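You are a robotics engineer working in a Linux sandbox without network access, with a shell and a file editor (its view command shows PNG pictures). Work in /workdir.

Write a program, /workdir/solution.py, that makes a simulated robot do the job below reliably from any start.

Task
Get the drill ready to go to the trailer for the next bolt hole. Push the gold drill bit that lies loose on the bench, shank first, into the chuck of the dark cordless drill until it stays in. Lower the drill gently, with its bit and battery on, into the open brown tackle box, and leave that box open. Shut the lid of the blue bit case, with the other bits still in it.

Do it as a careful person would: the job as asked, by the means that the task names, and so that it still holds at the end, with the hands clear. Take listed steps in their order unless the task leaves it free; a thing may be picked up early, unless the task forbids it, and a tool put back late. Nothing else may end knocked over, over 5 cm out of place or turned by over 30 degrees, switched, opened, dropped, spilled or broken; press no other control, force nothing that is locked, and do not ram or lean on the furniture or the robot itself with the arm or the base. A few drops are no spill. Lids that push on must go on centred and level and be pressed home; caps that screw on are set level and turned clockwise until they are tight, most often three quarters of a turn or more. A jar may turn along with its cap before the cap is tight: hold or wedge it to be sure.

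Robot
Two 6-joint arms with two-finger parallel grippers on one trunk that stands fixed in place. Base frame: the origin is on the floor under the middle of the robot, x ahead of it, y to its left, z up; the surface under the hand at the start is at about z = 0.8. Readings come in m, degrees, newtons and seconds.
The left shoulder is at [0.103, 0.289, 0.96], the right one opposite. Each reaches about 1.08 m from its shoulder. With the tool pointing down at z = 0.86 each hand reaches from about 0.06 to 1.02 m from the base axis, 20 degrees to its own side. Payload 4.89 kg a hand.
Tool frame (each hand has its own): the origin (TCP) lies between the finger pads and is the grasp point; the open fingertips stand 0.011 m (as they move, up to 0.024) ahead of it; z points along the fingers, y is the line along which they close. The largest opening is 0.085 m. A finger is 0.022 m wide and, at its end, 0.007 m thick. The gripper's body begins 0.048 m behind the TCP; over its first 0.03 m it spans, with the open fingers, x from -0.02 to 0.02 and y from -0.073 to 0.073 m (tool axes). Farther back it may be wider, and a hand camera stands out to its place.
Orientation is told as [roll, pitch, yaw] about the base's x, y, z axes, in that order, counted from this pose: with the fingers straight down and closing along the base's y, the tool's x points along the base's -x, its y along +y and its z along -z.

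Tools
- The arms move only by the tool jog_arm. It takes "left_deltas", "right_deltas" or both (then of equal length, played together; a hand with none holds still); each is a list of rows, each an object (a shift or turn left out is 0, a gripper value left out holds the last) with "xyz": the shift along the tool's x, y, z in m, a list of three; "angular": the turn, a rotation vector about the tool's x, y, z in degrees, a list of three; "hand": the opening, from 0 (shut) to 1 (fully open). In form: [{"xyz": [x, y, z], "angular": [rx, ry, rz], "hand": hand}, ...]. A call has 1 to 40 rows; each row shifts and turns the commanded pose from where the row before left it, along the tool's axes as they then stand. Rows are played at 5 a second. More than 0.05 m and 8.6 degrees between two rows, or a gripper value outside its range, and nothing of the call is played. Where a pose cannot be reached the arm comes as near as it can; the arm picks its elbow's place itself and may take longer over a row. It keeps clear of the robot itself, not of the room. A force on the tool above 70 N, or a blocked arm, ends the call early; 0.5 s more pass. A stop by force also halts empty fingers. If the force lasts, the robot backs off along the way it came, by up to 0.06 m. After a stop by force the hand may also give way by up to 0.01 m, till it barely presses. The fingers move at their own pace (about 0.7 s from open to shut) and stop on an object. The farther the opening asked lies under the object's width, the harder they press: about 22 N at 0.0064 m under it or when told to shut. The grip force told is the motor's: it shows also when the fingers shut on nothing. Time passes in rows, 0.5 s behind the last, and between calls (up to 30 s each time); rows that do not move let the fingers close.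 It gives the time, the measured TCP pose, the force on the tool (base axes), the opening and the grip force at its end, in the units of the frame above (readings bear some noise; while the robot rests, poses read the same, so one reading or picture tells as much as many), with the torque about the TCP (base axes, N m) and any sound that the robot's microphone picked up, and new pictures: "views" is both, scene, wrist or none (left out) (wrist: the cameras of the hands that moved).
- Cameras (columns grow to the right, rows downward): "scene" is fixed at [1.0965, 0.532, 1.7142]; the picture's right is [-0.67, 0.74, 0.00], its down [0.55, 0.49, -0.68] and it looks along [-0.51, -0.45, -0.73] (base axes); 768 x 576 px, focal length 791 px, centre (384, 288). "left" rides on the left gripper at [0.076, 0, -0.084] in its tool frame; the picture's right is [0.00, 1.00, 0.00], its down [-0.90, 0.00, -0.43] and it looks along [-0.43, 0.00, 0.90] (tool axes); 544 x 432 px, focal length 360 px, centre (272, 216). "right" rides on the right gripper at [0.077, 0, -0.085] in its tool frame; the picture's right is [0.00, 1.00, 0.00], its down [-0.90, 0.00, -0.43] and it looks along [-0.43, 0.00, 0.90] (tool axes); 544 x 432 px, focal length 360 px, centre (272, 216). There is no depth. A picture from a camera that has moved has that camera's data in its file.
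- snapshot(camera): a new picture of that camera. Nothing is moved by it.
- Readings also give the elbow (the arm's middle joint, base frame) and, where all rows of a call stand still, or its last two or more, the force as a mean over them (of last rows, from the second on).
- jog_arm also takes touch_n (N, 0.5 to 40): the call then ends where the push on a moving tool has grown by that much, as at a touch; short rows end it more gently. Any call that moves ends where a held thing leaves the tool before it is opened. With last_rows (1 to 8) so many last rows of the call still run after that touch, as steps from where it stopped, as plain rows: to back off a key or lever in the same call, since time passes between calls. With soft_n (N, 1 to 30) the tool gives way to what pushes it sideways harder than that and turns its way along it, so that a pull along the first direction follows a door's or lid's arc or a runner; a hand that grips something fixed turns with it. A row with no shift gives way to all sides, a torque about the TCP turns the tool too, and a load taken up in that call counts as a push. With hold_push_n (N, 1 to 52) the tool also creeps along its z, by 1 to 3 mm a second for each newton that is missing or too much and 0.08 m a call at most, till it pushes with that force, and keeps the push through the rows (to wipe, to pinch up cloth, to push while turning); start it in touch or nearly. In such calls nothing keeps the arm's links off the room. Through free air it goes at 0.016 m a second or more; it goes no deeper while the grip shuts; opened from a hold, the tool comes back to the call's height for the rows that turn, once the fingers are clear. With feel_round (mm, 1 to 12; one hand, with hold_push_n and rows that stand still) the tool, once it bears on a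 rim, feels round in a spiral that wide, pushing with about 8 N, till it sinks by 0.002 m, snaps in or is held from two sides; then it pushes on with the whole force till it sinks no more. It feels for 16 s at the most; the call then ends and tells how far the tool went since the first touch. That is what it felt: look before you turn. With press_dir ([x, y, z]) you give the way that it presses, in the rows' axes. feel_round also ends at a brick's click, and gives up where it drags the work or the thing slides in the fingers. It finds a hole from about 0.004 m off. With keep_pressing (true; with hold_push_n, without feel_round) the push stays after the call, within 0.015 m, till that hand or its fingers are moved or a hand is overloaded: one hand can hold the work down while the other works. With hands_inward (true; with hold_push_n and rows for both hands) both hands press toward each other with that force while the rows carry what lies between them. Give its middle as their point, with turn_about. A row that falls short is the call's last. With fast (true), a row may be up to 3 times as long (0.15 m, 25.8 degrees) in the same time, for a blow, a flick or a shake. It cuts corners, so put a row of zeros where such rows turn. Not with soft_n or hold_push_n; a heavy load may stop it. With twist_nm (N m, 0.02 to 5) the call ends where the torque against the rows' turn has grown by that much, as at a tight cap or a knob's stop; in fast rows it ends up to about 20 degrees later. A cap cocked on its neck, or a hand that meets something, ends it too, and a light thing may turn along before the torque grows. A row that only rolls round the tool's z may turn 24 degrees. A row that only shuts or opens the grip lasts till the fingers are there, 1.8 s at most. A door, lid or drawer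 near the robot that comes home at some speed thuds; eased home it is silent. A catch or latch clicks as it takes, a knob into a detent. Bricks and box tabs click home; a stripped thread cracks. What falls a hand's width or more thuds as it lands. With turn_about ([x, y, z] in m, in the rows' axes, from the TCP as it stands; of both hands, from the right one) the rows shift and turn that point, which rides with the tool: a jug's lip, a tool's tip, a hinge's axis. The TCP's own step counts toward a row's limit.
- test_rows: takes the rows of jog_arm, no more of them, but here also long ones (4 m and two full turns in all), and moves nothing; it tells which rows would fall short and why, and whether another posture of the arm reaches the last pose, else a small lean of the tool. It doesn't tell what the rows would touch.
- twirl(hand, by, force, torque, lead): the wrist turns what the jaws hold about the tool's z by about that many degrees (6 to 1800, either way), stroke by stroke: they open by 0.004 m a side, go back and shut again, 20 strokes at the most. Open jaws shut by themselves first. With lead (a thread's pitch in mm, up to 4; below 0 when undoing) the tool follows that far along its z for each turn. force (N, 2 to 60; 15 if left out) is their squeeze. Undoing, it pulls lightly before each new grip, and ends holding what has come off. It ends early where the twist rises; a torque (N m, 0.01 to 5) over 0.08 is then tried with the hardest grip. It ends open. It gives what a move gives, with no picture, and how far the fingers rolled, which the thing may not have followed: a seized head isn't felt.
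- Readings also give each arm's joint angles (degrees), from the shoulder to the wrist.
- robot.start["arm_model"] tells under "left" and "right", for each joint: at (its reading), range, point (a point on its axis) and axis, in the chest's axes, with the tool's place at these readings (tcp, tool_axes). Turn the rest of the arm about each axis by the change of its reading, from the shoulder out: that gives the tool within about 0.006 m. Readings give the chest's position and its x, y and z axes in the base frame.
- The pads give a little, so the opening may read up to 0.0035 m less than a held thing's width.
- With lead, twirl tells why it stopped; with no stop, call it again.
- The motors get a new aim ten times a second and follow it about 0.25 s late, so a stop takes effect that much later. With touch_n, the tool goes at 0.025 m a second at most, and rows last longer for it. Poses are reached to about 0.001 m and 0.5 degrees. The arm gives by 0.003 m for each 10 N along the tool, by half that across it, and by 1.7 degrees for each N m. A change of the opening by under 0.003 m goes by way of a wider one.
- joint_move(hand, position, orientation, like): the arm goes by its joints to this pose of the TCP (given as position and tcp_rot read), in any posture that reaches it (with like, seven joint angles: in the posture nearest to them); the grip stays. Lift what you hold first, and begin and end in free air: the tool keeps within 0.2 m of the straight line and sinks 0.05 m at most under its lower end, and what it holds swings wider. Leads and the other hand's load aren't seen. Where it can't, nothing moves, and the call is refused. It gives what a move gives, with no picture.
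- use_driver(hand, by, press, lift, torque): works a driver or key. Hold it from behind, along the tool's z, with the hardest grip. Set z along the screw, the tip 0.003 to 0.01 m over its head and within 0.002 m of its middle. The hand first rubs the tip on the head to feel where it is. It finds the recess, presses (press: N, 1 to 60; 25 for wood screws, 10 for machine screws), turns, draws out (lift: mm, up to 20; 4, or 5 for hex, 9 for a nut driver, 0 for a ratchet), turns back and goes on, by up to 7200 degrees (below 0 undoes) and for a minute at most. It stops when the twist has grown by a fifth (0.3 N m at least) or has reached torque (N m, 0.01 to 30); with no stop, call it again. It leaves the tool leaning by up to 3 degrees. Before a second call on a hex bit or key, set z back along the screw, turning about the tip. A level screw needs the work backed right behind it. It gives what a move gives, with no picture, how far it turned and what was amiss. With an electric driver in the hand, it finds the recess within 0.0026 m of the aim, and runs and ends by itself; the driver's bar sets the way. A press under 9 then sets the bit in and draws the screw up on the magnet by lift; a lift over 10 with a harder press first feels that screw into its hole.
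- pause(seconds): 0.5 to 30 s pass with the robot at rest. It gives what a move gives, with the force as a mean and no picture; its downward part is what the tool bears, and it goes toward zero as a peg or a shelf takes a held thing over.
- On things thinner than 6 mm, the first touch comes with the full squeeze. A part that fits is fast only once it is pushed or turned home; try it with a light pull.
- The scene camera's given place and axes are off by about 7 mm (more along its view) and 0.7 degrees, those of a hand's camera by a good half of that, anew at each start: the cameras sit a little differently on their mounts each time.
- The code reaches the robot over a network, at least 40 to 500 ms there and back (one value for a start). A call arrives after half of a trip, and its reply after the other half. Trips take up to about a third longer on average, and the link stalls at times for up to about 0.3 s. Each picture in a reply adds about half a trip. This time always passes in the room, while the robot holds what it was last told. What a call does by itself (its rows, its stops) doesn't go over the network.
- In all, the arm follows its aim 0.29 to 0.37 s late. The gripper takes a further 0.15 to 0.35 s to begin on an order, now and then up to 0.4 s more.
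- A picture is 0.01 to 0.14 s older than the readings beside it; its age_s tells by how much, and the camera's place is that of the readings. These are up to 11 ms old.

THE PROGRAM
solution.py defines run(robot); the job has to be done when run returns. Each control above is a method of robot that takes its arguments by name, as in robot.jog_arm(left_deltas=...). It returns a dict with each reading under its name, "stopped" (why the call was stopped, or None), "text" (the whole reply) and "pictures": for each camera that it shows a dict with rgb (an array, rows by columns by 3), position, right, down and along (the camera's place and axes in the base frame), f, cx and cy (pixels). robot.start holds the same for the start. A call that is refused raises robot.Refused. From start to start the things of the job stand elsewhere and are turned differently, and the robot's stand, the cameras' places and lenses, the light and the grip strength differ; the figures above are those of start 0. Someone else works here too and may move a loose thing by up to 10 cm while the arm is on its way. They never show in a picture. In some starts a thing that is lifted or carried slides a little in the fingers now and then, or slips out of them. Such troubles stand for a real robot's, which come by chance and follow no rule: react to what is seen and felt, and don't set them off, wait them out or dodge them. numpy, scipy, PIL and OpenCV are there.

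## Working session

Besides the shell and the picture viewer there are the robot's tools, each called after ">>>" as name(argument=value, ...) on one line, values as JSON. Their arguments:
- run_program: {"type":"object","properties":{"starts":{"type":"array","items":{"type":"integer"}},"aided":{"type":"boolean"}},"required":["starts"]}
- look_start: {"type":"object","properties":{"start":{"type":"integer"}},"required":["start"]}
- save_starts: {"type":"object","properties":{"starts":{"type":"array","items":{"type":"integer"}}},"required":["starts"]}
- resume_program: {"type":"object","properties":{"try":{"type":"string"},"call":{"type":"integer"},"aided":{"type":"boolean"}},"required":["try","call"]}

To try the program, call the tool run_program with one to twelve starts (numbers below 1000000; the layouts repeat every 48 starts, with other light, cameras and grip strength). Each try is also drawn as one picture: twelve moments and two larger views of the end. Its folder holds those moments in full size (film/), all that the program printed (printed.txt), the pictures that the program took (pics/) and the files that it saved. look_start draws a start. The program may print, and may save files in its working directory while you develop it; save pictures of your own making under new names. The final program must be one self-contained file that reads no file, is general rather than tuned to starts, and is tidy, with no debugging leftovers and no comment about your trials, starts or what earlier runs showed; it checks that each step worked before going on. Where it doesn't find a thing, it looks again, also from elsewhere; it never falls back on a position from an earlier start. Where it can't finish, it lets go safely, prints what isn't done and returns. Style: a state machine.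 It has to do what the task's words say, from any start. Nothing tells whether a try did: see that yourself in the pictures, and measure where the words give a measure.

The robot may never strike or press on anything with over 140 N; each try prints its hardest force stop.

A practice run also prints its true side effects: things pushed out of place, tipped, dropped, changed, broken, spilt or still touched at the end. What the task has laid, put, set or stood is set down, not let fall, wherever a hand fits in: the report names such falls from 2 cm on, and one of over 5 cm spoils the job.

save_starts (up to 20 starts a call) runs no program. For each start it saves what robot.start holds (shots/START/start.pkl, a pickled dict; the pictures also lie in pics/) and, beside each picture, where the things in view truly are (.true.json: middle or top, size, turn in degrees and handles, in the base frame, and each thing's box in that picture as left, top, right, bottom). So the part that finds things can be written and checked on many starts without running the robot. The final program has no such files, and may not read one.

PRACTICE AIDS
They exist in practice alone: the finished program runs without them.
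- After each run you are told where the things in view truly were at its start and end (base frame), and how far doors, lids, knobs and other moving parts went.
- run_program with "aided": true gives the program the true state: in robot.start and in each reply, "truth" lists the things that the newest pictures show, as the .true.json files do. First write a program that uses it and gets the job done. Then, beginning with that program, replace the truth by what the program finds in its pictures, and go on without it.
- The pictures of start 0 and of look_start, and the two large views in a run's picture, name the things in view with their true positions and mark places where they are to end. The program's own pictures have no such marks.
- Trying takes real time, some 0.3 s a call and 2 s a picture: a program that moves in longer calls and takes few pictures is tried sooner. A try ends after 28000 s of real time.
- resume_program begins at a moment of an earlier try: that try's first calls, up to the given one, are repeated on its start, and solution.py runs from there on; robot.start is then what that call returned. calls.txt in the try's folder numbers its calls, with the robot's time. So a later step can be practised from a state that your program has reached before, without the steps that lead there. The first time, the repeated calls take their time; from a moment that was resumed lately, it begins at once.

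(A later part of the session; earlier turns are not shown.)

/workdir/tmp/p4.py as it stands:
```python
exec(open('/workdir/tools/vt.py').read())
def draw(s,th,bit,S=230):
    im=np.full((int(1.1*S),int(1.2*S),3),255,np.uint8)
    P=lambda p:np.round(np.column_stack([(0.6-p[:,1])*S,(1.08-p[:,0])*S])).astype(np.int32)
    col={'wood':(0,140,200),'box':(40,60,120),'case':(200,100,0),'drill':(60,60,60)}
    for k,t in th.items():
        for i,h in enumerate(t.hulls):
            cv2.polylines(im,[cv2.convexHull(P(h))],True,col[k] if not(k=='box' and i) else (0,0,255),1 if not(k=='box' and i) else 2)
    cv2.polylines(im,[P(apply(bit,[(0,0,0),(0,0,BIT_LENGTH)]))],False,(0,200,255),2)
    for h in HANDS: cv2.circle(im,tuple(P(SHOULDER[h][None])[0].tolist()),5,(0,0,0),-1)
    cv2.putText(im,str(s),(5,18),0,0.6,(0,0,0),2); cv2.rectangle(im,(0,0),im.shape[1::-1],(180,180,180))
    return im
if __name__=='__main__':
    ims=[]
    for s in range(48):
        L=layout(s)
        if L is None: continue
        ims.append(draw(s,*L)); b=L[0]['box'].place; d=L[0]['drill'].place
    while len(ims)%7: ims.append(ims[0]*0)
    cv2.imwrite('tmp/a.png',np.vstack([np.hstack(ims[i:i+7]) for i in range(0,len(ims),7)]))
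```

```bash
cd /workdir && cat src/h_tasks.py
```

```text
# ======================================================================================
# Grasps and places: the ways to do each step, and which of them has the most room.
# ======================================================================================

BIT_OPENING, STAND_OFF, ARMS_APART = 0.026, 0.045, 0.025
MOVE_COST = 9.0
HANDLE_MIDDLE = np.array([0, -0.109, -0.114])


def other_hand(hand):
    return HANDS[hand == "left"]


def hand_over(hand, x, y, z, yaw, pitch):
    """A tool pose for the left hand, or its mirror image for the right hand."""
    side = -INWARD[hand]
    return pose((x, side * y, z)) @ turn(EZ, side * yaw) @ turn(EY, -pitch) @ pose(rotation=TOOL_DOWN)


PARKED = {hand: hand_over(hand, 0.30, 0.44, 1.38, -42, 18) for hand in HANDS}


def raised(poses, heights, way=EZ):
    """Poses shifted by each of several distances, along a new last axis."""
    return pose(np.multiply.outer(heights, way)) @ poses[..., None, :, :]


def shortage(room):
    """The cost of having little room."""
    return np.where(room < 0, np.inf, 6 * np.maximum(1 - room / 0.008, 0) + 2 * np.maximum(1 - room / 0.025, 0))


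def least(options):
    """The cheapest of (cost, result) pairs; the result is None if none has a finite cost."""
    return min([(np.inf, None), *options], key=lambda pair: pair[0])


def cheapest(costs, check, tries=12):
    """Puts options, cheapest first, to a check that gives a further cost and a result; it tries more
    of them while none has passed. Gives the least total cost and its result."""
    best = (np.inf, None)
    for count, flat in enumerate(np.argsort(costs, axis=None)[:5 * tries]):
        index = np.unravel_index(flat, costs.shape)
        if costs[index] < best[0] - 3.5 and (count < tries or np.isinf(best[0])):
            more, result = check(*index)
            best = least([best, (costs[index] + more, result)])
    return best


def bit_grasps(bit):
    """Tool poses that pinch the lying bit, and a cost for each."""
    grasps, costs = [], []
    for (side, far), (tilt, askew), (along, off) in itertools.product(
            ((1, 0), (-1, 5)), ((0, 0), (8, 0.5), (-8, 1)), ((0.056, 0), (0.046, 0.5), (0.068, 1), (0.082, 4))):
        spot = apply(bit, along * EZ) + (0.001 - BIT_RADIUS + PAD_HALF_WIDTH * np.sin(np.radians(abs(tilt)))) * EZ
        grasps.append(aimed(spot, -EZ, -side * bit[:3, 2]) @ turn(EY, side * tilt) @ pose(-fingertip(0.009) * EZ))
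        costs.append(far + askew + off)
    return np.array(grasps), np.array(costs)


@dataclass(frozen=True)
class Grip:
    """A hold on the drill's handle: the tool's pose and the way by which it leaves, in the drill's frame;
    how far that way goes; the handle's width there, and the fingers' opening before they shut."""

    tool: np.ndarray
    way: np.ndarray
    reach: float
    width: float
    opening: float


def handle_grip(around, lean, facing, short, veer, *sizes):
    """The grip that comes down the z of a frame in the handle, leaning and stopping short of its origin."""
    tool = around @ turn(EX, -lean) @ aimed((0, 0, 0), -EZ, -facing * EY) @ pose(-short * EZ)
    return Grip(tool, (around @ turn(EX, -veer))[:3, 2], *sizes)


FRONT_GRIP = handle_grip(pose(HANDLE_MIDDLE), 14.5, 1, 0.016, 3, 0.13, 0.044, 0.062)
GRIPS = [FRONT_GRIP] + [handle_grip(pose((0, -0.104, -0.105)) @ turn(EX, -3.6) @ turn(EY, roll),
                                    lean, facing, 0.0, lean, 0.09, 0.067, FULL_OPENING)
                        for roll in (-90, 90) for facing in (-1, 1) for lean in (8, 18)]


@dataclass(frozen=True)
class Hold:
    """How a hand gets to the drill and takes it from a place, or leaves it there: the tool's tracks
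    away from that place, empty and loaded."""

    hand: str
    grip: Grip
    drill: Thing
    empty: np.ndarray
    loaded: np.ndarray


def box_places(box, roll, pitch):
    """Places of the drill on its back in the box, by yaw and shift; its poses as it touches down there
    with a tilt from which it rights itself; and the gaps that it leaves to the walls."""
    points = np.vstack(DRILL_HULLS + [spindle((BIT_LENGTH - CHUCK_DEPTH, BIT_RADIUS))])
    lying = DRILL_RESTS[ON_BACK]
    pivot = apply(lying, HANDLE_MIDDLE) * (1, 1, 0) + BENCH_Z * EZ
    tilted = turn(EY, roll, pivot) @ turn(EX, pitch, pivot) @ lying
    tilted = pose((BOX_FLOOR - apply(tilted, points)[:, 2].min()) * EZ) @ tilted
    yaws = np.arange(0, 360, 8)
    spread = apply(turn(EZ, yaws), np.vstack([apply(lying, points), apply(tilted, points)]))[..., :2]
    low, high = spread.min(axis=1)[:, None], spread.max(axis=1)[:, None]
    shifts = np.array(list(itertools.product(np.arange(-5, 6) * 0.011, np.arange(-2, 3) * 0.012)))
    gaps = ((BOX_X - BOX_WALL, BOX_Y - BOX_WALL) - (high - low) / 2 - np.abs(shifts)).min(axis=2)
    spots = (shifts - (low + high) / 2) @ box.frame[:2, :2].T + box.frame[:2, 3]
    places = np.dstack([spots, np.broadcast_to(box.place[2] + yaws[:, None], gaps.shape)])
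    return places, placed(places) @ tilted, gaps


def lid_tracks(case):
    """Tracks of the shut fingers that come down behind the case's lid and push it shut, and a cost for each.
    The fingertips lead, keep to one spot of the lid and avoid its tab, so that its edge does not catch on them."""
    tip, tracks, costs = fingertip(0), [], []
    arc = apply(case_lid(np.linspace(case.place[3], 0, 17)), (0.12, 0, 0.005)) - PAD_HALF_WIDTH * EX
    behind = apply(case_lid(case.place[3]), (0.16, 0, 0.03))[0] - PAD_HALF_WIDTH
    start = np.array([min(behind, arc[0][0]), 0, arc[0][2]]) + 0.015 * EZ * (case.place[3] < 85)
    spots = np.array([start + 0.08 * EZ, start + 0.04 * EZ, start, *arc])
    for (aside, off), (lean, askew), (lead, blunt), facing in itertools.product(
            ((0.052, 0), (-0.052, 0), (0, 3)), ((0, 0), (20, 1), (-20, 1)), ((26, 0), (13, 2), (0, 5)), (1, -1)):
        higher = 0.00015 * abs(lean) + PAD_HALF_WIDTH * np.sin(np.radians(lead))
        tools = aimed(spots + (0, aside, higher), -(turn(EX, lean) @ turn(EY, -lead))[:3, 2], facing * EX)
        tracks.append(case.frame @ tools @ pose(-tip * EZ))
        costs.append(off + askew + blunt)
    return np.array(tracks), np.array(costs)


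@dataclass(frozen=True)
class Scene:
    """The things as last seen. `bit` is None while no loose bit is seen;
    `fitted` tells whether it stands in the chuck; `mishaps` lists hands and where they came to grief."""

    wood: Thing
    box: Thing
    case: Thing
    drill: Thing
    bit: Thing = None
    fitted: bool = False
    mishaps: tuple = ()

    def drill_blocks(self, drill):
        return drill.blocks + moved([BIT_BLOCK] * self.fitted, drill.frame @ SEATED)

    def drill_spheres(self, frame=np.eye(4)):
        return carried(np.vstack([DRILL_SPHERES] + [carried(BIT_SPHERES, SEATED)] * self.fitted), frame)

    def space(self, hand, opening, other=None, skip=(), extra=(), low=False, touched=(), load=()):
        """The room for one arm, with the other one parked or at a given pose. With `low`, the fingers
        and the load may meet the bench top."""
        partner = other_hand(hand)
        top, *blocks = self.wood.blocks + self.box.blocks + list(extra)
        blocks += grown(arm_blocks(partner, PARKED[partner] if other is None else other), ARMS_APART)
        blocks += [] if "case" in skip else self.case.blocks
        blocks += [] if "drill" in skip else self.drill_blocks(self.drill)
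        return Space(hand, blocks + [top] * (not low), opening, load, [top] * low + list(touched),
                     [tool for whose, tool in self.mishaps if whose == hand])

    def over_bench(self, points):
        """How far, as seen from above, points lie from the bench's end and from the backboard, box and case."""
        below = points * (1, 1, 0) + (BENCH_Z + 0.01) * EZ
        gaps = sphere_gaps(below[:, None], 0.0, self.wood.blocks[1:] + self.box.blocks + self.case.blocks)
        return np.minimum(gaps.min(axis=1), apply(inverse(self.wood.frame), points)[:, 0])

    def best_insertion(self, hand, held, start):
        """The cost and the tool pose that holds the bit's end in the chuck's mouth, coming from a pose."""
        tools = self.drill.frame @ turn(EZ, np.arange(0, 360, 10)) @ inverse(held)
        track = raised(tools, [-CHUCK_DEPTH - 0.004, 0, STAND_OFF], self.drill.frame[:3, 2])
        track = np.concatenate([track, track[:, :1] @ pose(-0.045 * EZ)], axis=1)
        travel = np.abs(joints_for(hand, tools) - joints_for(hand, start[None])).max(axis=1)
        costs = shortage(self.space(hand, BIT_OPENING).room_at(track).min(axis=1)) + np.nan_to_num(travel / 90) ** 2
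        return costs.min(), tools[costs.argmin()]

    def best_bit_grasp(self):
        """The cost, and the hand and its track up from the lying bit, such that it can be put into the chuck."""
        if self.bit is None:
            return np.inf, None
        grasps, own = bit_grasps(self.bit.frame)
        spaces = [self.space(hand, BIT_OPENING, low=True) for hand in HANDS]

        def check(h, k):
            cost, _ = self.best_insertion(HANDS[h], inverse(grasps[k]) @ self.bit.frame, grasps[k])
            track, room = spaces[h].escape(grasps[k] @ pose(-0.02 * EZ), EZ, 0.06 * np.isfinite(cost))
            return cost + shortage(room) / 2, (HANDS[h], np.array([grasps[k], *track]))

        return cheapest(own + np.array([shortage(space.room_at(grasps)) for space in spaces]), check, tries=30)

    def best_bit_place(self, hand, held):
        """The track up from a free place on the bench where a hand can lay the bit down; None if there is none."""
        grid = list(itertools.product(np.arange(0.08, 0.4, 0.04), np.arange(-0.5, -0.05, 0.04), range(0, 360, 30)))
        tracks = raised(self.wood.frame @ placed(grid) @ BIT_RESTS[0] @ inverse(held), np.arange(5) * 0.025)
        room = self.space(hand, BIT_OPENING, low=True, load=carried(BIT_SPHERES, held)).room_at(tracks).min(axis=1)
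        costs = shortage(room - 0.01) + 4 * np.linalg.norm(tracks[:, 0, :2, 3] - self.drill.frame[:2, 3], axis=1)
        costs[self.in_box(tracks[:, 0], (0, 0, 0))] = np.inf
        return tracks[costs.argmin()] if np.isfinite(costs.min()) else None

    def handling_costs(self, hand, grip, frames):
        """Rough costs of holding the drill at poses."""
        nose = self.drill_spheres(inverse(grip.tool))[[0, -2, -1] if self.fitted else [0]]
        space = self.space(hand, grip.opening, skip=["drill"], low=True, load=nose)
        afar = joints_for(hand, frames @ pose(grip.reach * grip.way) @ grip.tool)
        return shortage(np.where(np.isnan(afar).any(axis=1), -1, space.room_at(frames @ grip.tool)))

    def hold(self, hand, grip, drill, frame=None):
        """The cost and the tracks of taking or leaving the drill; `frame` is its pose in the hand there."""
        tool, inside = (drill.frame if frame is None else frame) @ grip.tool, self.in_box(drill.frame)
        slim = grown(self.drill_blocks(drill), -0.009 if frame is None else -0.014)
        empty, room = self.space(hand, grip.opening, skip=["drill"], extra=slim, low=True).escape(
            tool, drill.frame[:3, :3] @ grip.way, grip.reach + 0.07 * inside)
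        load = self.drill_spheres(inverse(grip.tool)) - (0, 0, 0, 0.014 * (drill is self.drill))
        loaded, more = self.space(hand, grip.width, skip=["drill"], low=True, load=load).escape(
            tool, EZ, 0.21 if inside else 0.06)
        return shortage(min(room, more)), Hold(hand, grip, drill, empty, loaded)

    def in_box(self, frames, point=HANDLE_MIDDLE):
        """Whether a point of a thing, as a rule the drill's handle, is in the box at poses."""
        return np.all(np.abs(apply(inverse(self.box.frame) @ frames, point)[..., :2]) < (BOX_X, BOX_Y), axis=-1)

    def best_stowing(self, hand, grip=FRONT_GRIP):
        """The cost and the hold of leaving the drill in the box."""
        costs, options = [], []
        for roll, pitch in itertools.product((0, 7, -7, 13, -13, 18, -18), (0, 4, -4, 8, -8)):
            places, frames, gaps = box_places(self.box, roll, pitch)
            tilt = (roll / 6) ** 2 + (pitch / 3) ** 2
            cost = np.where(gaps > 0.008, tilt + np.maximum(0.024 - gaps, 0) * 300, np.inf)
            tried = cost < min(costs, default=np.inf) + 6
            cost[tried] += self.handling_costs(hand, grip, frames[tried])
            cost[~tried] = np.inf
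            for yaw, shift in enumerate(cost.argmin(axis=1)):
                costs.append(cost[yaw, shift])
                options.append((Thing("drill", tuple(places[yaw, shift])), frames[yaw, shift]))
        return cheapest(np.array(costs), lambda k: self.hold(hand, grip, *options[k]))

    def bench_places(self, rest):
        """Free places for the drill on the near part of the bench, and a cost for each. A loose bit
        that is not seen is taken to lie under the drill."""
        grid = list(itertools.product(np.arange(0.05, 0.42, 0.045), np.arange(-0.52, -0.05, 0.045), range(0, 360, 20)))
        frames = self.wood.frame @ placed(grid) @ pose(-apply(DRILL_RESTS[rest], HANDLE_MIDDLE) * (1, 1, 0))
        own = self.drill_spheres()
        spheres = apply(frames @ DRILL_RESTS[rest], own[:, :3])
        along = apply(inverse(self.wood.frame), spheres[:, spheres[0, :, 2] < BENCH_Z + 0.05])[..., 0]
        others = self.wood.blocks[1:] + self.case.blocks + self.box.blocks
        if not self.fitted:
            others += grown(self.drill.blocks, 0.02) if self.bit is None else grown(self.bit.blocks, 0.01)
        room = sphere_gaps(spheres, own[:, 3], others).min(axis=1) - 0.01
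        on_bench = (along.min(axis=1) > 0.025) & (along.max(axis=1) < 0.45)
        free = (room > 0) & on_bench & ~self.in_box(frames @ DRILL_RESTS[rest])
        yaws = np.degrees(np.arctan2(frames[:, 1, 0], frames[:, 0, 0]))
        drills = [Thing("drill", tuple(place), rest) for place in np.column_stack([frames[:, :2, 3], yaws])[free]]
        return drills, 3 * np.maximum(1 - room[free] / 0.05, 0)

    def takes(self):
        """For each hand and grip with which the drill can be taken where it lies, the cost and the hold."""
        takes = [self.hold(hand, grip, self.drill) for hand in HANDS for grip in GRIPS]
        return [(cost, hold) for cost, hold in takes if np.isfinite(cost)]

    def best_restaging(self, takes, stowing):
        """The cost of moving the drill on the bench and doing the rest from there, and the two holds of
        that move. A drill that lies on its side is first stood upright, from where it can be laid on its back."""
        rest = ON_BACK if self.drill.rest in (ON_BACK, UPRIGHT) else UPRIGHT
        takes = [(cost, take) for cost, take in takes if rest == UPRIGHT or take.grip is FRONT_GRIP]
        drills, crowded = self.bench_places(rest)
        if not drills or not takes:
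            return np.inf, None
        frames = np.array([drill.frame for drill in drills])
        later = replace(self, fitted=self.fitted or rest == ON_BACK)
        onward = np.array([later.handling_costs(hand, FRONT_GRIP, frames) + (stowing[hand][0] if rest == ON_BACK else 0)
                           for hand in HANDS])
        usable = np.isfinite(onward).any(axis=0)
        costs = np.full((len(takes), len(drills)), np.inf)
        for row, (cost, take) in zip(costs, takes):
            row[usable] = MOVE_COST + cost + self.handling_costs(take.hand, take.grip, frames[usable])

        def check(k, place):
            take, drill = takes[k][1], drills[place]
            cost, leave = self.hold(take.hand, take.grip, drill)
            if np.isfinite(cost):
                cost += later.hold(HANDS[onward[:, place].argmin()], FRONT_GRIP, drill)[0] / 2
            if np.isfinite(cost) and rest == ON_BACK and self.bit is not None:
                cost += replace(self, drill=drill).best_bit_grasp()[0]
            return cost, (take, leave)

        return cheapest(costs + crowded + onward.min(axis=0), check)

    def stowings(self):
        """For each hand, the cost and the hold of leaving the fitted drill in the box."""
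        return {hand: replace(self, fitted=True).best_stowing(hand) for hand in HANDS}

    def best_leaving(self, take, bench_only):
        """The hold of leaving the drill that is already in the hand: in the box, else on the bench."""
        stowing = self.stowings()
        ready = self.fitted and self.drill.rest == ON_BACK and not bench_only
        return least([stowing[take.hand]] * ready + [(50, self.hold(take.hand, take.grip, self.drill)[1])]
                     + [(cost, move[1]) for cost, move in [self.best_restaging([(0, take)], stowing)] if move])[1]

    def best_move(self):
        """The two holds of the drill's next move, or None if the bit should be fitted first or nothing can be done."""
        fitted, stowing = replace(self, fitted=True), self.stowings()
        best = (np.inf, None)
        if self.drill.rest == ON_BACK:
            best = least([(cost + stowing[take.hand][0], (take, stowing[take.hand][1]))
                          for cost, take in fitted.takes()])
            if not self.fitted:
                best = (best[0] + self.best_bit_grasp()[0], None)
        if best[0] > MOVE_COST + least(stowing.values())[0] + 6:
            best = least([best, self.best_restaging(self.takes(), stowing)])
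        return best[1]
```

```bash
cd /workdir && cat src/j_job.py
```

```text
# ======================================================================================
# The job as a state machine: each state is a method that returns the next one.
# ======================================================================================

MOST_SETBACKS, MOST_STEPS = 14, 120
SHUT_ANGLE = 4.0
DRILL_WEIGHT = 13.0
GIVE = 0.0002  # about how far the arm yields to a newton
PROBES = [apply(turn(EZ, angle), radius * EX) for radius, step in ((0, 360), (0.003, 60), (0.0056, 30))
          for angle in range(0, 360, step)]
LEANING_TIP = np.array([0, -0.004, BIT_LENGTH - CHUCK_DEPTH + 0.001])  # of a bit that is loose in the chuck
BACKWARDS = pose(np.outer(np.arange(6) * -0.01, EZ))
DEEPER = pose(0.005 * EZ)  # a bit that stands free is taken farther from the fingertips than one that lies


class Job(Lookout):
    """`fast`, `stowed` and `shut` tell which of the three steps are done; `way_out` holds, for a hand
    in a tight place, the track by which it leaves."""

    def __init__(self, robot):
        super().__init__(robot)
        self.setbacks, self.way_out = 0, {hand: [] for hand in HANDS}
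        self.take = self.leave = self.bit_plan = None
        self.fumbled = self.snapped = self.fast = self.stowed = self.shut = False

    def run(self):
        state = self.get_ready
        for _ in range(MOST_STEPS):
            try:
                state = state()
            except Exception as trouble:
                print(f"Setback: {trouble}")
                self.setbacks += 1
                state = self.recover
            if state is None or self.setbacks > MOST_SETBACKS + 4:
                break
        self.finish()

    # ---- Getting the picture and deciding ----

    def get_ready(self):
        """Lifts both hands above all that may stand on the bench and opens them."""
        for hand in HANDS:
            self.lead(hand, [pose((SAFE_HEIGHT - self.tool(hand)[2, 3]) * EZ) @ self.tool(hand)], 1.0)
            self.grip(hand, FULL_OPENING)
        return self.survey

    def survey(self):
        """Finds all things anew, and with them how much of the job is done."""
        hands, self.stowed = self.free_hands(), False
        if self.scene is None:
            views = self.explore(LOOKOUTS[0] + LOOKOUTS[1 + self.setbacks % 2] * (self.setbacks > 0))
        else:
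            views = self.look_round(hands, LOOKOUTS[0])
        missing = set(self.locate_all(hands, views)) - {"bit"}
        if self.load is not None:
            return self.decide
        if missing:
            self.scene, self.setbacks = None, self.setbacks + 2
            raise Setback("not found: " + ", ".join(missing))
        self.scene = replace(self.scene, fitted=self.scene.bit is None and self.sees_bit_in_chuck(views))
        if self.fast and not self.scene.fitted:
            self.fast = False
            raise Setback("the bit is not seen in the chuck")
        self.stowed = self.fast and self.boxed("drill")
        return self.decide

    def decide(self):
        """Chooses the next step. What is still in a hand after a setback is first set down."""
        giving_up = self.setbacks >= MOST_SETBACKS
        if self.holds("bit"):
            return self.lay_bit_down
        if self.holds("drill"):
            self.leave = self.scene.best_leaving(self.take, self.fumbled or giving_up)
            return self.carry_drill
        self.park(*HANDS)
        if giving_up or (self.stowed and self.shut):
            return None
        if self.stowed:
            return self.shut_case
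        if self.scene.fitted and not self.fast and self.scene.drill.rest == ON_BACK:
            return self.retake_bit
        self.setbacks += 4 * (self.scene.bit is None and not self.scene.fitted)
        move = self.scene.best_move()
        if move is not None:
            self.take, self.leave = move
            return self.take_drill
        self.bit_plan = self.scene.best_bit_grasp()[1] if self.scene.drill.rest == ON_BACK else None
        if self.bit_plan is None:
            raise Setback("no way to go on was found")
        return self.pick_bit

    def recover(self):
        """Sees whether the load is still held and backs out of where the trouble was. Later plans avoid
        that place, until trouble with both hands parked shows that no other plan is left."""
        if self.load is not None:
            self.force(self.load.hand)
            if self.opening(self.load.hand) < (0.02 if self.holds("drill") else 0.004):
                self.load = None
        if self.scene is not None:
            away = [(hand, self.tool(hand)) for hand in HANDS if gap(self.tool(hand), PARKED[hand])[0] > 0.05]
            self.scene = replace(self.scene, mishaps=(*self.scene.mishaps, *away) if away else ())
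        for hand in HANDS:
            try:
                self.back_out(hand, touch_n=14)
            finally:
                self.way_out[hand] = []
        return self.get_ready if self.scene is None else self.survey

    def enter(self, hand, track):
        """Goes down a track that leads away from a tight place, and keeps it as the way out."""
        self.way_out[hand] = track
        self.glide(hand, track[::-1])

    def back_out(self, hand, touch_n=8):
        """Leaves a tight place by the way that was kept for it."""
        if len(self.way_out[hand]):
            self.glide(hand, self.rest_of(hand, self.way_out[hand]), touch_n + DRILL_WEIGHT * self.holds("drill"))
        self.way_out[hand] = []

    # ---- The bit ----

    def pick_bit(self):
        """Pinches the lying bit, after two close looks on the way down to it."""
        hand, track = self.bit_plan
        planned = self.scene.bit
        self.grip(hand, BIT_OPENING)
        self.go(hand, track[-1])
        view = self.look(hand)
        self.check_scene(other_hand(hand), [view])
        for lowest in (1, 0):
            bit = refined(self.scene.bit, [view], self.hulls_but("bit"), reaches=(14, 8, 4, 3))
            self.note(shank_first(bit, [view], self.hulls_but("bit")))
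            if bit.support < LEAST_SUPPORT or shift_between(self.scene.bit, planned) > 0.015:
                raise Setback("the bit does not lie as it was taken to")
            way = self.scene.bit.frame @ inverse(planned.frame) @ track
            self.way_out[hand] = way
            self.glide(hand, way[:0:-1] if lowest else way[1::-1])
            self.settle(hand, way[lowest])
            view = self.look(hand) if lowest else None
        self.pinch_bit(hand, inverse(self.tool(hand)) @ self.scene.bit.frame)
        self.back_out(hand)
        return self.present_bit

    def pinch_bit(self, hand, held):
        """Shuts the fingers on the bit, which they centre between them."""
        self.grip(hand, 0)
        if not 0.005 < self.opening(hand) < 0.013:
            self.grip(hand, BIT_OPENING)
            raise Setback("the fingers missed the bit")
        self.load = Load(hand, "bit", pose(-held[1, 3] * EY) @ held)

    def lay_bit_down(self):
        """Puts the bit back on the bench, from where it can be taken with a known hold."""
        hand = self.load.hand
        self.park(other_hand(hand))
        track = self.scene.best_bit_place(hand, self.load.pose)
        if track is None:
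            raise Setback("there is no place for the bit")
        self.go(hand, track[-1])
        self.enter(hand, track[1:])
        self.follow(hand, [pose(-0.002 * EZ) @ track[0]], step=0.002, touch_n=3)
        self.grip(hand, 0.013, BIT_OPENING)
        self.load = None
        self.back_out(hand)
        return self.survey

    def present_bit(self):
        """Brings the bit's shank in front of the chuck."""
        hand, axis = self.load.hand, self.scene.drill.frame[:3, 2]
        self.park(other_hand(hand))
        cost, tool = self.scene.best_insertion(hand, self.load.pose, self.tool(hand))
        if not np.isfinite(cost):
            raise Setback("the chuck is out of reach")
        self.go(hand, pose(STAND_OFF * axis) @ tool)
        self.check_scene(other_hand(hand), [self.look(hand)])
        return self.insert_bit

    def find_chuck(self, idle):
        """The chuck's pose, from slanting views of its hole that lie far apart."""
        drill, views = self.scene.drill.frame, []

        def cost_of(rays):
            level = [unit(np.cross(ray, drill[:3, 2])) for ray in (rays, *[view.frame[:3, 2] for view in views])]
            off_slant = np.maximum(np.abs(rays @ drill[:3, 2] + 0.76) - 0.12, 0)
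            return 25 * off_slant + sum(5 * np.abs(level[0] @ earlier) for earlier in level[1:])

        for count in range(4):
            views += self.look_at(idle, drill[:3, 3], cost_of)
            chuck = centred_on_hole(drill, views)
            if count and chuck is not None:
                return chuck
        raise Setback("the chuck's hole is not seen")

    def insert_bit(self):
        """Lowers the shank into the chuck; where it lands on the rim, it lifts it and tries a little beside."""
        hand = self.load.hand
        chuck = self.find_chuck(other_hand(hand))
        self.park(other_hand(hand))
        axis, clear, rim = chuck[:3, 2], 0.018, 0.0
        mouth = aimed(chuck[:3, 3], axis, self.load_frame()[:3, 0]) @ inverse(self.load.pose)
        self.enter(hand, raised(mouth, [clear, STAND_OFF], axis))
        for aside in PROBES:
            aim = pose(chuck[:3, :3] @ aside) @ mouth
            self.settle(hand, pose(clear * axis) @ aim)
            self.way_out[hand] = raised(aim, np.arange(-0.03, STAND_OFF, 0.01), axis)
            if not self.follow(hand, [pose(-(CHUCK_DEPTH + 0.008) * axis) @ aim], step=0.002, touch_n=3):
                raise Setback("the bit went past the chuck")
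            self.push_in(hand, axis, 4.5, steps=25)
            height = (self.tool(hand) - aim)[:3, 3] @ axis
            if rim - height > CHUCK_DEPTH / 2:
                return self.press_bit
            rim = max(rim, height)
            clear = rim + 0.006
            self.follow(hand, [pose((clear - height) * axis) @ self.tool(hand)], step=0.003)
        raise Setback("the bit missed the chuck's mouth")

    def push_in(self, hand, axis, newtons, steps):
        """Inches against an axis, giving way to side forces, up to a force or a snap; tells whether it snapped."""
        side = np.zeros(3)
        for _ in range(steps):
            force = self.inch(hand, -0.0012 * axis + GIVE * side)
            side = force - (force @ axis) * axis
            if "snap" in self.reading["text"] or force @ axis > newtons:
                break
        return "snap" in self.reading["text"]

    def retake_bit(self):
        """Takes hold of a bit that stands in the chuck but has not been tried there."""
        held = inverse(bit_grasps(BIT_RESTS[0])[0][0] @ DEEPER) @ BIT_RESTS[0]
        loose = replace(self.scene, fitted=False)
        options = {hand: loose.best_insertion(hand, held, self.tool(hand)) for hand in HANDS}
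        hand = min(HANDS, key=lambda hand: options[hand][0])
        track = pose(-CHUCK_DEPTH * loose.drill.frame[:3, 2]) @ options[hand][1] @ BACKWARDS
        self.grip(hand, BIT_OPENING)
        self.go(hand, track[-1])
        self.enter(hand, track)
        self.pinch_bit(hand, held)
        self.scene, self.snapped = loose, False
        return self.try_bit

    def press_bit(self):
        """Pushes the bit home, unless it slides through the fingers first."""
        hand, axis = self.load.hand, self.scene.drill.frame[:3, 2]
        self.way_out[hand] = raised(self.tool(hand), np.arange(0, 0.07, 0.01), axis)
        self.snapped = self.push_in(hand, axis, 20, steps=8)
        return self.try_bit if self.snapped else self.press_tip

    def press_tip(self):
        """Lets go of the bit, presses on its tip with the side of the shut fingers and takes hold again."""
        hand, held, drill = self.load.hand, self.load.pose, self.scene.drill.frame
        holding, axis = self.tool(hand), drill[:3, 2]
        on_tip = pose(apply(drill, LEANING_TIP + PAD_HALF_WIDTH * EZ), holding[:3, :3]) @ pose(-0.006 * EZ)
        self.grip(hand, BIT_OPENING)
        self.load, track = None, line(holding, pose(0.02 * axis) @ on_tip)
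        self.way_out[hand] = track
        self.glide(hand, track)
        self.grip(hand, 0)
        if not self.follow(hand, [pose(-0.006 * axis) @ on_tip], step=0.002, touch_n=3):
            raise Setback("the fingers missed the bit's tip")
        self.snapped = self.push_in(hand, axis, 20, steps=12)
        self.follow(hand, track[-1:], step=0.003)
        self.grip(hand, BIT_OPENING)
        self.enter(hand, [holding @ DEEPER, *track])
        self.pinch_bit(hand, inverse(DEEPER) @ held)
        return self.try_bit

    def try_bit(self):
        """Tries the bit with a light pull, a firmer one if no snap was heard, and lets go of it."""
        hand, axis = self.load.hand, self.scene.drill.frame[:3, 2]
        self.way_out[hand] = raised(self.tool(hand), np.arange(0, 0.07, 0.01), axis)
        deepest = self.tool(hand)[:3, 3]
        while self.inch(hand, 0.001 * axis) @ axis > (-1.8 if self.snapped else -3.5):
            if (self.tool(hand)[:3, 3] - deepest) @ axis > 0.006:
                raise Setback("the bit does not stay in the chuck")
        self.inch(hand, -0.001 * axis)
        self.grip(hand, BIT_OPENING)
        self.load, self.fast, self.scene = None, True, replace(self.scene, bit=None, fitted=True)
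        self.way_out[hand] = self.tool(hand) @ BACKWARDS
        self.back_out(hand)
        return self.survey

    # ---- The drill ----

    def take_drill(self):
        """Grips the drill's handle, clear of the trigger, and lifts it."""
        hand, grip = self.take.hand, self.take.grip
        self.grip(hand, grip.opening)
        self.go(hand, self.take.empty[-1])
        views = self.check_scene(other_hand(hand), [self.look(hand)])
        self.note(refined(self.scene.drill, views, self.hulls_but("drill"), reaches=(6, 4, 3), firmness=5))
        self.take = take = least([self.scene.hold(hand, grip, self.scene.drill), (50, self.take)])[1]
        self.enter(hand, take.empty)
        self.settle(hand, take.empty[0])
        self.grip(hand, 0)
        if abs(self.opening(hand) - grip.width) > 0.006:
            self.grip(hand, grip.opening)
            raise Setback("the fingers missed the drill's handle")
        self.load, self.way_out[hand], self.fumbled = Load(hand, "drill", inverse(grip.tool)), take.loaded, False
        self.back_out(hand)
        if self.force(hand)[2] > -0.6 * DRILL_WEIGHT:
            raise Setback("the drill did not come up")
        return self.carry_drill

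    def carry_drill(self):
        """Brings the drill over its new place and makes sure that this is still free."""
        hand = self.load.hand
        self.park(other_hand(hand))
        self.go(hand, self.leave.loaded[-1])
        self.check_scene(other_hand(hand))
        return self.set_drill_down

    def set_drill_down(self):
        """Lowers the drill until its weight is off the hand, and only then lets go."""
        hand, leave, self.fumbled = self.load.hand, self.leave, True
        self.enter(hand, leave.loaded[2:])
        self.way_out[hand] = leave.loaded
        self.follow(hand, [*leave.loaded[1::-1], pose(-0.012 * EZ) @ leave.loaded[0]], step=0.002, touch_n=5)
        if not any(self.inch(hand, -0.0012 * EZ)[2] > -1.5 for _ in range(35)):
            raise Setback("nothing took the drill's weight")
        self.grip(hand, *np.linspace(leave.grip.width + 0.002, leave.grip.opening, 5))
        self.load, self.way_out[hand] = None, leave.empty
        self.note(leave.drill)
        self.back_out(hand)
        return self.survey

    # ---- The case ----

    def shut_case(self):
        """Pushes the lid over, then feels and looks that it lies flat on the case."""
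        case = self.scene.case
        tracks, own = lid_tracks(case)
        costs = np.array([own + shortage(self.scene.space(hand, 0, skip=["case"], touched=case.blocks[:1])
                                         .room_at(tracks).min(axis=1)) for hand in HANDS])
        if not np.isfinite(costs.min()):
            raise Setback("the case's lid is out of reach")
        h, k = np.unravel_index(costs.argmin(), costs.shape)
        hand, track = HANDS[h], tracks[k]
        self.grip(hand, 0)
        self.go(hand, track[0])
        self.check_scene(other_hand(hand), [self.look(hand)])
        self.enter(hand, track[2::-1])
        self.way_out[hand] = track[::-1]
        self.glide(hand, track[3:-1], touch_n=8)
        self.follow(hand, [pose(-0.006 * EZ) @ track[-1]], step=0.002, touch_n=5)
        height = self.tool(hand)[2, 3] - track[-1][2, 3]
        self.way_out[hand] = raised(self.tool(hand), [0, 0.04, 0.08])
        self.note(Thing("case", (*case.place[:3], 0.0)))
        self.back_out(hand)
        self.grip(hand, FULL_OPENING)
        following = self.survey()
        self.shut = abs(height) < 0.004 and abs(self.scene.case.place[3]) < SHUT_ANGLE
        if not self.shut:
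            raise Setback("the case's lid is not shut")
        return following

    # ---- The end ----

    def finish(self):
        """Sets down, right where it is, what could not be put anywhere else, and tells how far the job got."""
        if self.load is not None:
            hand, start = self.load.hand, self.tool(self.load.hand)
            if self.follow(hand, [pose((BENCH_Z - start[2, 3]) * EZ) @ start], step=0.005, touch_n=8):
                self.grip(hand, FULL_OPENING if self.holds("drill") else BIT_OPENING)
                self.follow(hand, [self.tool(hand) @ pose(-0.08 * EZ)], step=0.005, touch_n=8)
        done = {"put the bit into the chuck": self.fast, "lower the drill into the box": self.stowed,
                "shut the bit case": self.shut}
        undone = [step for step, is_done in done.items() if not is_done]
        print("Not done: " + "; ".join(undone) + "." if undone else "The job is done.")


def run(robot):
    Job(robot).run()
```

```bash
cd /workdir && cat src/i_lookout.py; cat tools/mk.sh
```

```text
# ======================================================================================
# Looking and getting about: keeps the scene up to date and moves the arms through it.
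# ======================================================================================

UNEXPLORED = [block((0.3, -0.7, 0.6), (1.5, 0.7, 1.0)), block((0.45, -0.55, 0.6), (1.5, 0.12, 1.31))]
SAFE_HEIGHT = 1.36
# Places to look from, as (x, y, z, yaw, pitch) of the left hand; each further round takes the next ones.
LOOKOUTS = [[(0.58, 0.40, 1.36, -80, 0), (0.48, 0.06, 1.36, 10, 0)],
            [(0.34, 0.14, 1.36, -20, -8), (0.68, 0.20, 1.37, -40, 15)],
            [(0.42, 0.28, 1.42, -60, -15), (0.76, 0.20, 1.37, -10, 28)]]
LEAST_SUPPORT, FAIR_SUPPORT, GOOD_SUPPORT = 0.4, 0.6, 0.7
LEAST_BIT_SCORE, LEAST_BIT_SIGN = 0.3, 0.085


@dataclass(frozen=True)
class Load:
    """What a hand holds, and that thing's pose in the tool frame."""

    hand: str
    kind: str
    pose: np.ndarray


def shift_between(one, other):
    """How far the farthest corner of a thing lies from its counterpart."""
    return np.linalg.norm(np.vstack(one.hulls) - np.vstack(other.hulls), axis=1).max()


class Lookout(Driver):
    """Knows the scene (None until it is explored) and the load, if a hand holds one."""

    def __init__(self, robot):
        super().__init__(robot)
        self.cameras = {hand: Camera() for hand in HANDS}
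        self.scene, self.load = None, None

    def holds(self, kind):
        return self.load is not None and self.load.kind == kind

    def free_hands(self):
        return [hand for hand in HANDS if self.load is None or self.load.hand != hand]

    def load_frame(self):
        return self.tool(self.load.hand) @ self.load.pose

    def space(self, hand):
        """The room for one arm as things stand, with what either hand holds."""
        partner, options = other_hand(hand), {}
        if self.scene is None:
            return Space(hand, UNEXPLORED + grown(arm_blocks(partner, self.tool(partner)), ARMS_APART),
                         self.opening(hand))
        if self.load is not None:
            drill = self.holds("drill")
            if self.load.hand == hand:
                options["load"] = carried(self.scene.drill_spheres() if drill else BIT_SPHERES, self.load.pose)
            else:
                options["extra"] = moved(BLOCKS[self.load.kind], self.load_frame()) + moved(
                    [BIT_BLOCK] * self.scene.fitted, self.load_frame() @ SEATED)
            options["skip"] = ["drill"] * drill
        return self.scene.space(hand, self.opening(hand), self.tool(partner), **options)

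    def route(self, space, goal):
        """A path for a hand, or None. The bit is carried over the bare bench where that can be done."""
        start = self.tool(space.hand)
        if self.holds("bit") and self.load.hand == space.hand:
            def margin(tools):
                return self.scene.over_bench(apply(tools @ self.load.pose, BIT_LENGTH / 2 * EZ))

            wanted = min(0.06, *margin(np.array([start, goal]))) - 0.008
            path = space.path(start, goal, (0.03, 0.01), lambda tools: margin(tools) > wanted)
            if path is not None:
                return path
        return space.path(start, goal)

    def travel(self, hand, goal):
        """Moves a hand to a pose through free air, feeling its way where it is tight; tells whether there is a way."""
        if np.all(np.less(gap(self.tool(hand), goal), (0.002, 1))):
            return True
        space = self.space(hand)
        path = self.route(space, goal)
        if path is None:
            return False
        pace = 1.0 if hand in self.free_hands() else 0.6
        tight = binary_dilation(space.room_at(path) < 0.02, iterations=3)
        for stretch in np.split(np.arange(len(path)), 1 + np.nonzero(np.diff(tight))[0]):
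            if tight[stretch[0]]:
                self.lead(hand, path[stretch], 0.12, step=0.01, angle=3, touch_n=6)
            else:
                self.lead(hand, path[stretch], step=0.04 * pace, angle=7.5 * pace)
        return True

    def go(self, hand, goal):
        if not self.travel(hand, goal):
            raise Setback(f"no way for the {hand} hand")

    def park(self, *hands):
        for hand in [hand for hand in hands if not self.travel(hand, PARKED[hand])]:
            self.go(hand, PARKED[hand])

    def look(self, hand):
        partner = other_hand(hand)
        self.reading = self.robot.pause(seconds=0.5)
        picture = self.robot.snapshot(camera=hand)["pictures"][hand]
        view = View(self.cameras[hand], picture, self.opening(hand),
                    arm_hulls(partner, self.tool(partner), self.opening(partner)))
        self.drift[hand] = view.tool @ inverse(self.tool_as_read(hand))
        return view

    def look_round(self, hands, places):
        """Views from where the hands park and from further places high over the bench."""
        views = []
        self.park(*hands)
        for hand in hands:
            views.append(self.look(hand))
            for place in places:
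                if self.travel(hand, hand_over(hand, *place)):
                    views.append(self.look(hand))
            self.park(hand)
        return views

    def look_at(self, hand, target, cost_of):
        """A close and unhindered view of a point, as a list of one or none; `cost_of` rates lines of sight."""
        options = itertools.product((0.26, 0.36, 0.5), range(0, 360, 15), (5, 20, 35, 50, 65))
        distance, bearing, tilt = np.array(list(options)).T
        sights = turn(EZ, bearing) @ turn(EY, -tilt) @ aimed((0, 0, 0), -EZ, EY)
        cameras = pose(target) @ sights @ pose(-np.outer(distance, EZ))
        tools, eyes = cameras @ inverse(CAMERA_MOUNT), cameras[:, :3, 3]
        partner = other_hand(hand)
        arm = arm_hulls(partner, self.tool(partner), self.opening(partner))
        walls = [corners(solid) for solid in self.scene.box.blocks + self.scene.case.blocks[1:]]
        costs = 10 * distance + cost_of(cameras[:, :3, 2]) + shortage(self.space(hand).room_at(tools) - 0.025)
        for aside in 0.02 * np.vstack([np.eye(3), -np.eye(3)]):
            costs += 3 * blocked(target + aside, eyes, arm + walls) + blocked(target + aside, 2 * target - eyes, arm)
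        for k in np.argsort(costs)[:6]:
            if np.isfinite(costs[k]) and self.travel(hand, tools[k]):
                return [self.look(hand)]
        return []

    def look_down_on(self, hands, thing):
        """Close views from straight above a thing's place."""
        views, target = [], np.array([*thing.place[:2], BOX_RIM - 0.02])
        for hand in hands:
            views += self.look_at(hand, target, lambda rays: 20 * (1 + rays[:, 2]))
            self.park(hand)
        return views

    def sees_bit_in_chuck(self, views):
        """Whether the bit stands in the chuck; where the views do not show it, the hands take closer ones."""
        drill, others, close = self.scene.drill.frame, self.hulls_but("drill"), []

        def cost_of(rays):
            return 8 * np.abs(rays @ drill[:3, 2]) + sum(6 * (rays @ view.frame[:3, 2]) ** 8 for view in close)

        def seen():
            return any(bit_sign(drill, view, others) > LEAST_BIT_SIGN for view in views + close)

        for hand in HANDS * 2:
            if not seen():
                close += self.look_at(hand, apply(drill, 0.06 * EZ), cost_of)
                self.park(hand)
        return seen()

    def hulls_but(self, kind):
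        """The hulls of what may hide a thing."""
        scene = self.scene
        things = [thing for thing in (scene.wood, scene.case) if thing.kind != kind]
        hulls = [hull for thing in things for hull in thing.hulls]
        hulls += [] if kind == "box" else [corners(solid) for solid in scene.box.blocks]
        frame = self.load_frame() if self.holds("drill") else scene.drill.frame
        return hulls + ([] if kind == "drill" else [apply(frame, hull) for hull in DRILL_HULLS])

    def loose_kinds(self):
        """The things that stand free and may be moved by someone else."""
        return [kind for kind in ["box", "case", "drill"] + ["bit"] * (not self.scene.fitted) if not self.holds(kind)]

    def boxed(self, kind):
        """Whether a thing is taken to lie in the box, whose walls hide much of it."""
        thing = getattr(self.scene, kind)
        return kind in ("drill", "bit") and thing is not None and not self.holds(kind) and bool(
            self.scene.in_box(thing.frame, HANDLE_MIDDLE if kind == "drill" else BIT_LENGTH / 2 * EZ))

    def note(self, thing):
        self.scene = replace(self.scene, **{thing.kind: thing})

    def explore(self, places):
        """Calibrates the cameras and finds the large things from scratch; gives the views taken for it."""
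        self.cameras = {hand: Camera() for hand in HANDS}
        calibration, views = Calibration(self.cameras.values()), self.look_round(HANDS, places)
        for camera in self.cameras.values():
            own = [view for view in views if view.camera is camera]
            camera.cast = colour_cast(own)
            calibration.add_fingers(own)
        calibration.solve()
        things = [find("wood", views)]
        for kind in ("box", "case", "drill"):
            things.append(find(kind, views, things[0], [hull for thing in things for hull in thing.hulls]))
        self.scene = Scene(**{thing.kind: thing for thing in things})
        on_bench = self.hulls_but("wood") + self.scene.box.hulls
        for view in views:
            calibration.add_bench(view, bare_bench(view, self.scene.wood, on_bench))
        calibration.solve()
        for thing in things:
            self.note(refined(thing, views, self.hulls_but(thing.kind)))
        if min(self.scene.wood.support, self.scene.box.support) < LEAST_SUPPORT:
            self.scene = None
            raise Setback("the bench and the box are not plainly seen")
        return views

    def locate_bit(self, views):
        """Notes where the loose bit lies in the views, and tells whether it was seen."""
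        others, drill = self.hulls_but("bit"), self.scene.drill
        standing = [apply(drill.frame @ SEATED, BIT_HULL)] * (drill.rest == ON_BACK)
        bit, score = find_bit(views, self.scene.wood, others + standing)
        bit = replace(bit, rest=int(self.scene.in_box(bit.frame, BIT_LENGTH / 2 * EZ)))
        bit = shank_first(refined(bit, views, others, reaches=(5, 3, 3)), views, others)
        self.scene = replace(self.scene, bit=bit if score > LEAST_BIT_SCORE else None)
        return self.scene.bit is not None

    def locate(self, kind, views, enough):
        """Notes where a thing is in the views, and tells whether enough of its outline was seen."""
        if kind == "bit":
            return self.locate_bit(views)
        known, others = getattr(self.scene, kind), self.hulls_but(kind)
        thing = refined(known, views, others)
        if thing.support < (LEAST_SUPPORT if self.boxed(kind) else GOOD_SUPPORT):
            thing = find(kind, views, self.scene.wood, others, [thing])
        if thing.support < (LEAST_SUPPORT if self.boxed(kind) else enough):
            return False
        near = refined(known, views, others, reaches=(4, 3), firmness=5)
        if known.support > GOOD_SUPPORT and near.support > 0.8 * thing.support and shift_between(known, near) < 0.008:
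            thing = replace(near, support=known.support)
        self.note(thing)
        return True

    def locate_all(self, hands, views):
        """Adds views from more and more places until all loose things are seen; gives the kinds that are not."""
        missing = self.loose_kinds()
        for places in LOOKOUTS:
            if places is not LOOKOUTS[0]:
                views += self.look_round(hands, places)
            if places is LOOKOUTS[1] or any(self.boxed(kind) for kind in missing):
                views += self.look_down_on(hands, self.scene.box)
            if places is LOOKOUTS[1] and "drill" in missing and not self.boxed("drill"):
                views += self.look_down_on(hands, self.scene.drill)
            enough = LEAST_SUPPORT if places is LOOKOUTS[-1] else FAIR_SUPPORT
            missing = [kind for kind in missing if not self.locate(kind, views, enough)]
            if not missing:
                break
        return missing

    def in_place(self, kind, views):
        """Whether the views agree with where a thing is taken to be, or cannot tell."""
        thing = getattr(self.scene, kind)
        if thing is None:
            return True
        others = self.hulls_but(kind)
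        if sum(len(outline(view, thing.hulls, others)[0]) for view in views) < 20:
            return True
        seen = refined(thing, views, others, reaches=(6, 4, 3), firmness=1)
        return seen.support > LEAST_SUPPORT and shift_between(thing, seen) < 0.012

    def check_scene(self, idle, views=()):
        """Has the idle hand make sure that nothing has been moved; gives the views taken for it."""
        views = [*views, self.look(idle)]
        doubtful = [kind for kind in self.loose_kinds() if not self.boxed(kind) and not self.in_place(kind, views)]
        if doubtful:
            before = self.scene
            self.locate_all([idle], views + self.look_round([idle], LOOKOUTS[0]))
            for kind in doubtful:
                now = getattr(self.scene, kind)
                if now is None or shift_between(getattr(before, kind), now) > 0.012:
                    raise Setback(f"the {kind} is no longer where it was")
        return views
#!/bin/bash
# "mk.sh dev" builds the program with the logging harness, "mk.sh" the plain one
cd /workdir
python - "$1" <<'PY'
import glob,sys,re,ast
src='\n\n'.join(open(f).read().rstrip('\n')+'\n' for f in sorted(glob.glob('src/[a-z]_*.py')))
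if sys.argv[1]=='dev':
    job=src[src.index('class Job('):]
    names=[n for n in re.findall(r'    def (\w+)\(self\):',job) if re.search(r'self\.%s\b(?!\()'%n,job)]
    src+='\nSTATES=%r\n'%names+open('tools/dev2.py').read()
ast.parse(src); open('solution.py','w').write(src)
PY
```

```bash
cd /workdir && for i in $(seq 1 56); do if pgrep -f tmp/p11.py >/dev/null; then sleep 10; else break; fi; done; cat tmp/p11_c0.txt tmp/p11_c1.txt
```

```text
1 l:bit 13.4 55 l:BOX[94, 82, 87] lid [ 0. 14.] 11s
2 l:rest0[83, 29, 83] r:bit 1.4 37 r:BOX[114, 42, 67] lid [0.  3.1] 16s
3 l:rest0[90, 77, 77] l:bit 4.1 61 r:BOX[127, 68, 67] lid [ 0. inf] 25s
4 r:rest0[119, 50, 111] r:bit 1.1 53 l:BOX[77, 73, 96] lid [ 0. inf] 18s
5 r:rest0[122, 12, 114] l:bit 6.0 58 r:BOX[129, 90, 65] lid [0. 4.] 27s
6 l:rest0[98, 18, 85] l:bit 6.5 61 r:BOX[134, 88, 65] lid [0. 4.] 25s
7 l:bit 17.2 47 r:BOX[90, 67, 67] lid [0.  1.6] 21s
8 l:bit 6.0 64 r:BOX[106, 53, 74] lid [0.  3.1] 6s
9 r:rest0[127, 24, 119] r:bit 1.8 54 r:BOX[124, 124, 79] lid [0.  9.2] 22s
10 r:bit 3.5 51 r:BOX[90, 44, 77] lid [0.  3.1] 4s
11 l:rest0[77, 57, 78] r:bit 2.0 45 r:BOX[160, 79, 66] lid [0.  4.5] 21s
12 r:rest0[105, 13, 109] r:bit 1.7 58 r:BOX[116, 107, 82] lid [ 0. inf] 23s
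13 l:rest0[85, 33, 83] r:bit 2.2 51 r:BOX[114, 142, 90] lid [0.  3.6] 21s
15 r:bit 7.2 67 r:BOX[122, 84, 61] lid [0. 4.] 7s
16 r:rest0[90, 12, 100] r:bit 1.6 42 r:BOX[110, 64, 72] lid [0.  1.3] 21s
18 r:rest0[124, 25, 111] r:bit 4.3 59 r:BOX[121, 84, 60] lid [0.  1.3] 25s
19 r:rest0[111, 53, 115] r:bit 2.2 39 r:BOX[124, 82, 69] lid [0.  3.3] 23s
20 r:bit 6.0 38 r:BOX[102, 57, 82] lid [ 0. inf] 10s
21 r:bit 3.3 54 r:BOX[80, 38, 83] lid [0.  3.1] 7s
22 l:rest0[85, 34, 92] r:bit 2.7 52 r:BOX[106, 50, 69] lid [0. 1.] 23s
23 r:bit 3.1 50 r:BOX[86, 39, 91] lid [ 0. inf] 8s
24 r:rest0[107, 43, 106] r:bit 2.6 47 r:BOX[112, 46, 79] lid [ 0. inf] 21s
25 l:rest3[91, 48, 92] r:rest0[108, 47, 104] r:bit 1.8 51 r:BOX[113, 49, 92] lid [0.  3.1] 27s
26 l:rest0[82, 16, 81] l:bit 7.3 60 r:BOX[135, 83, 73] lid [ 0. inf] 25s
27 l:rest0[70, 22, 73] r:bit 1.6 45 r:BOX[131, 69, 70] lid [ 0. inf] 23s
28 l:rest3[82, 59, 88] r:rest0[163, 72, 128] r:bit 1.6 57 r:BOX[131, 64, 68] lid [ 0. inf] 26s
29 l:bit 7.4 55 r:BOX[108, 101, 90] lid [ 0. inf] 10s
30 l:rest3[79, 66, 105] r:rest0[78, 45, 97] r:bit 1.8 53 r:BOX[107, 54, 91] lid [ 0. inf] 25s
32 r:bit 14.4 36 l:BOX[74, 92, 92] lid [ 0. inf] 18s
33 l:rest3[95, 57, 101] r:rest0[132, 51, 116] l:bit 6.3 62 r:BOX[120, 90, 68] lid [0.  4.2] 34s
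34 l:rest0[82, 21, 87] r:bit 1.8 36 r:BOX[106, 51, 71] lid [0.  1.3] 23s
35 r:bit 3.4 43 l:BOX[83, 77, 97] lid [0.  3.1] 6s
36 r:rest0[96, 13, 103] r:bit 1.7 50 r:BOX[113, 49, 65] lid [0.  3.1] 23s
37 r:rest0[88, 45, 98] r:bit 2.0 43 r:BOX[106, 43, 74] lid [0. 1.] 25s
38 l:bit 6.3 69 r:BOX[76, 44, 65] lid [0. 1.] 8s
39 r:rest0[92, 9, 97] r:bit 1.8 36 r:BOX[106, 69, 63] lid [0.  3.1] 25s
40 r:bit 5.0 50 r:BOX[85, 77, 80] lid [0.  1.3] 9s
41 l:bit 5.9 73 r:BOX[103, 35, 90] lid [ 0. inf] 9s
42 l:bit 8.5 51 l:BOX[106, 80, 96] lid [0.  3.1] 8s
43 l:bit 6.6 54 r:BOX[120, 87, 89] lid [ 0. inf] 12s
44 r:rest0[85, 19, 106] r:bit 3.6 42 r:BOX[115, 113, 69] lid [0. 1.] 20s
45 r:bit 2.0 56 l:BOX[80, 84, 94] lid [ 0. inf] 7s
46 l:bit 6.4 48 r:BOX[96, 55, 76] lid [0. 4.] 9s
47 r:bit 1.4 53 r:BOX[121, 105, 82] lid [0. 4.] 10s
```

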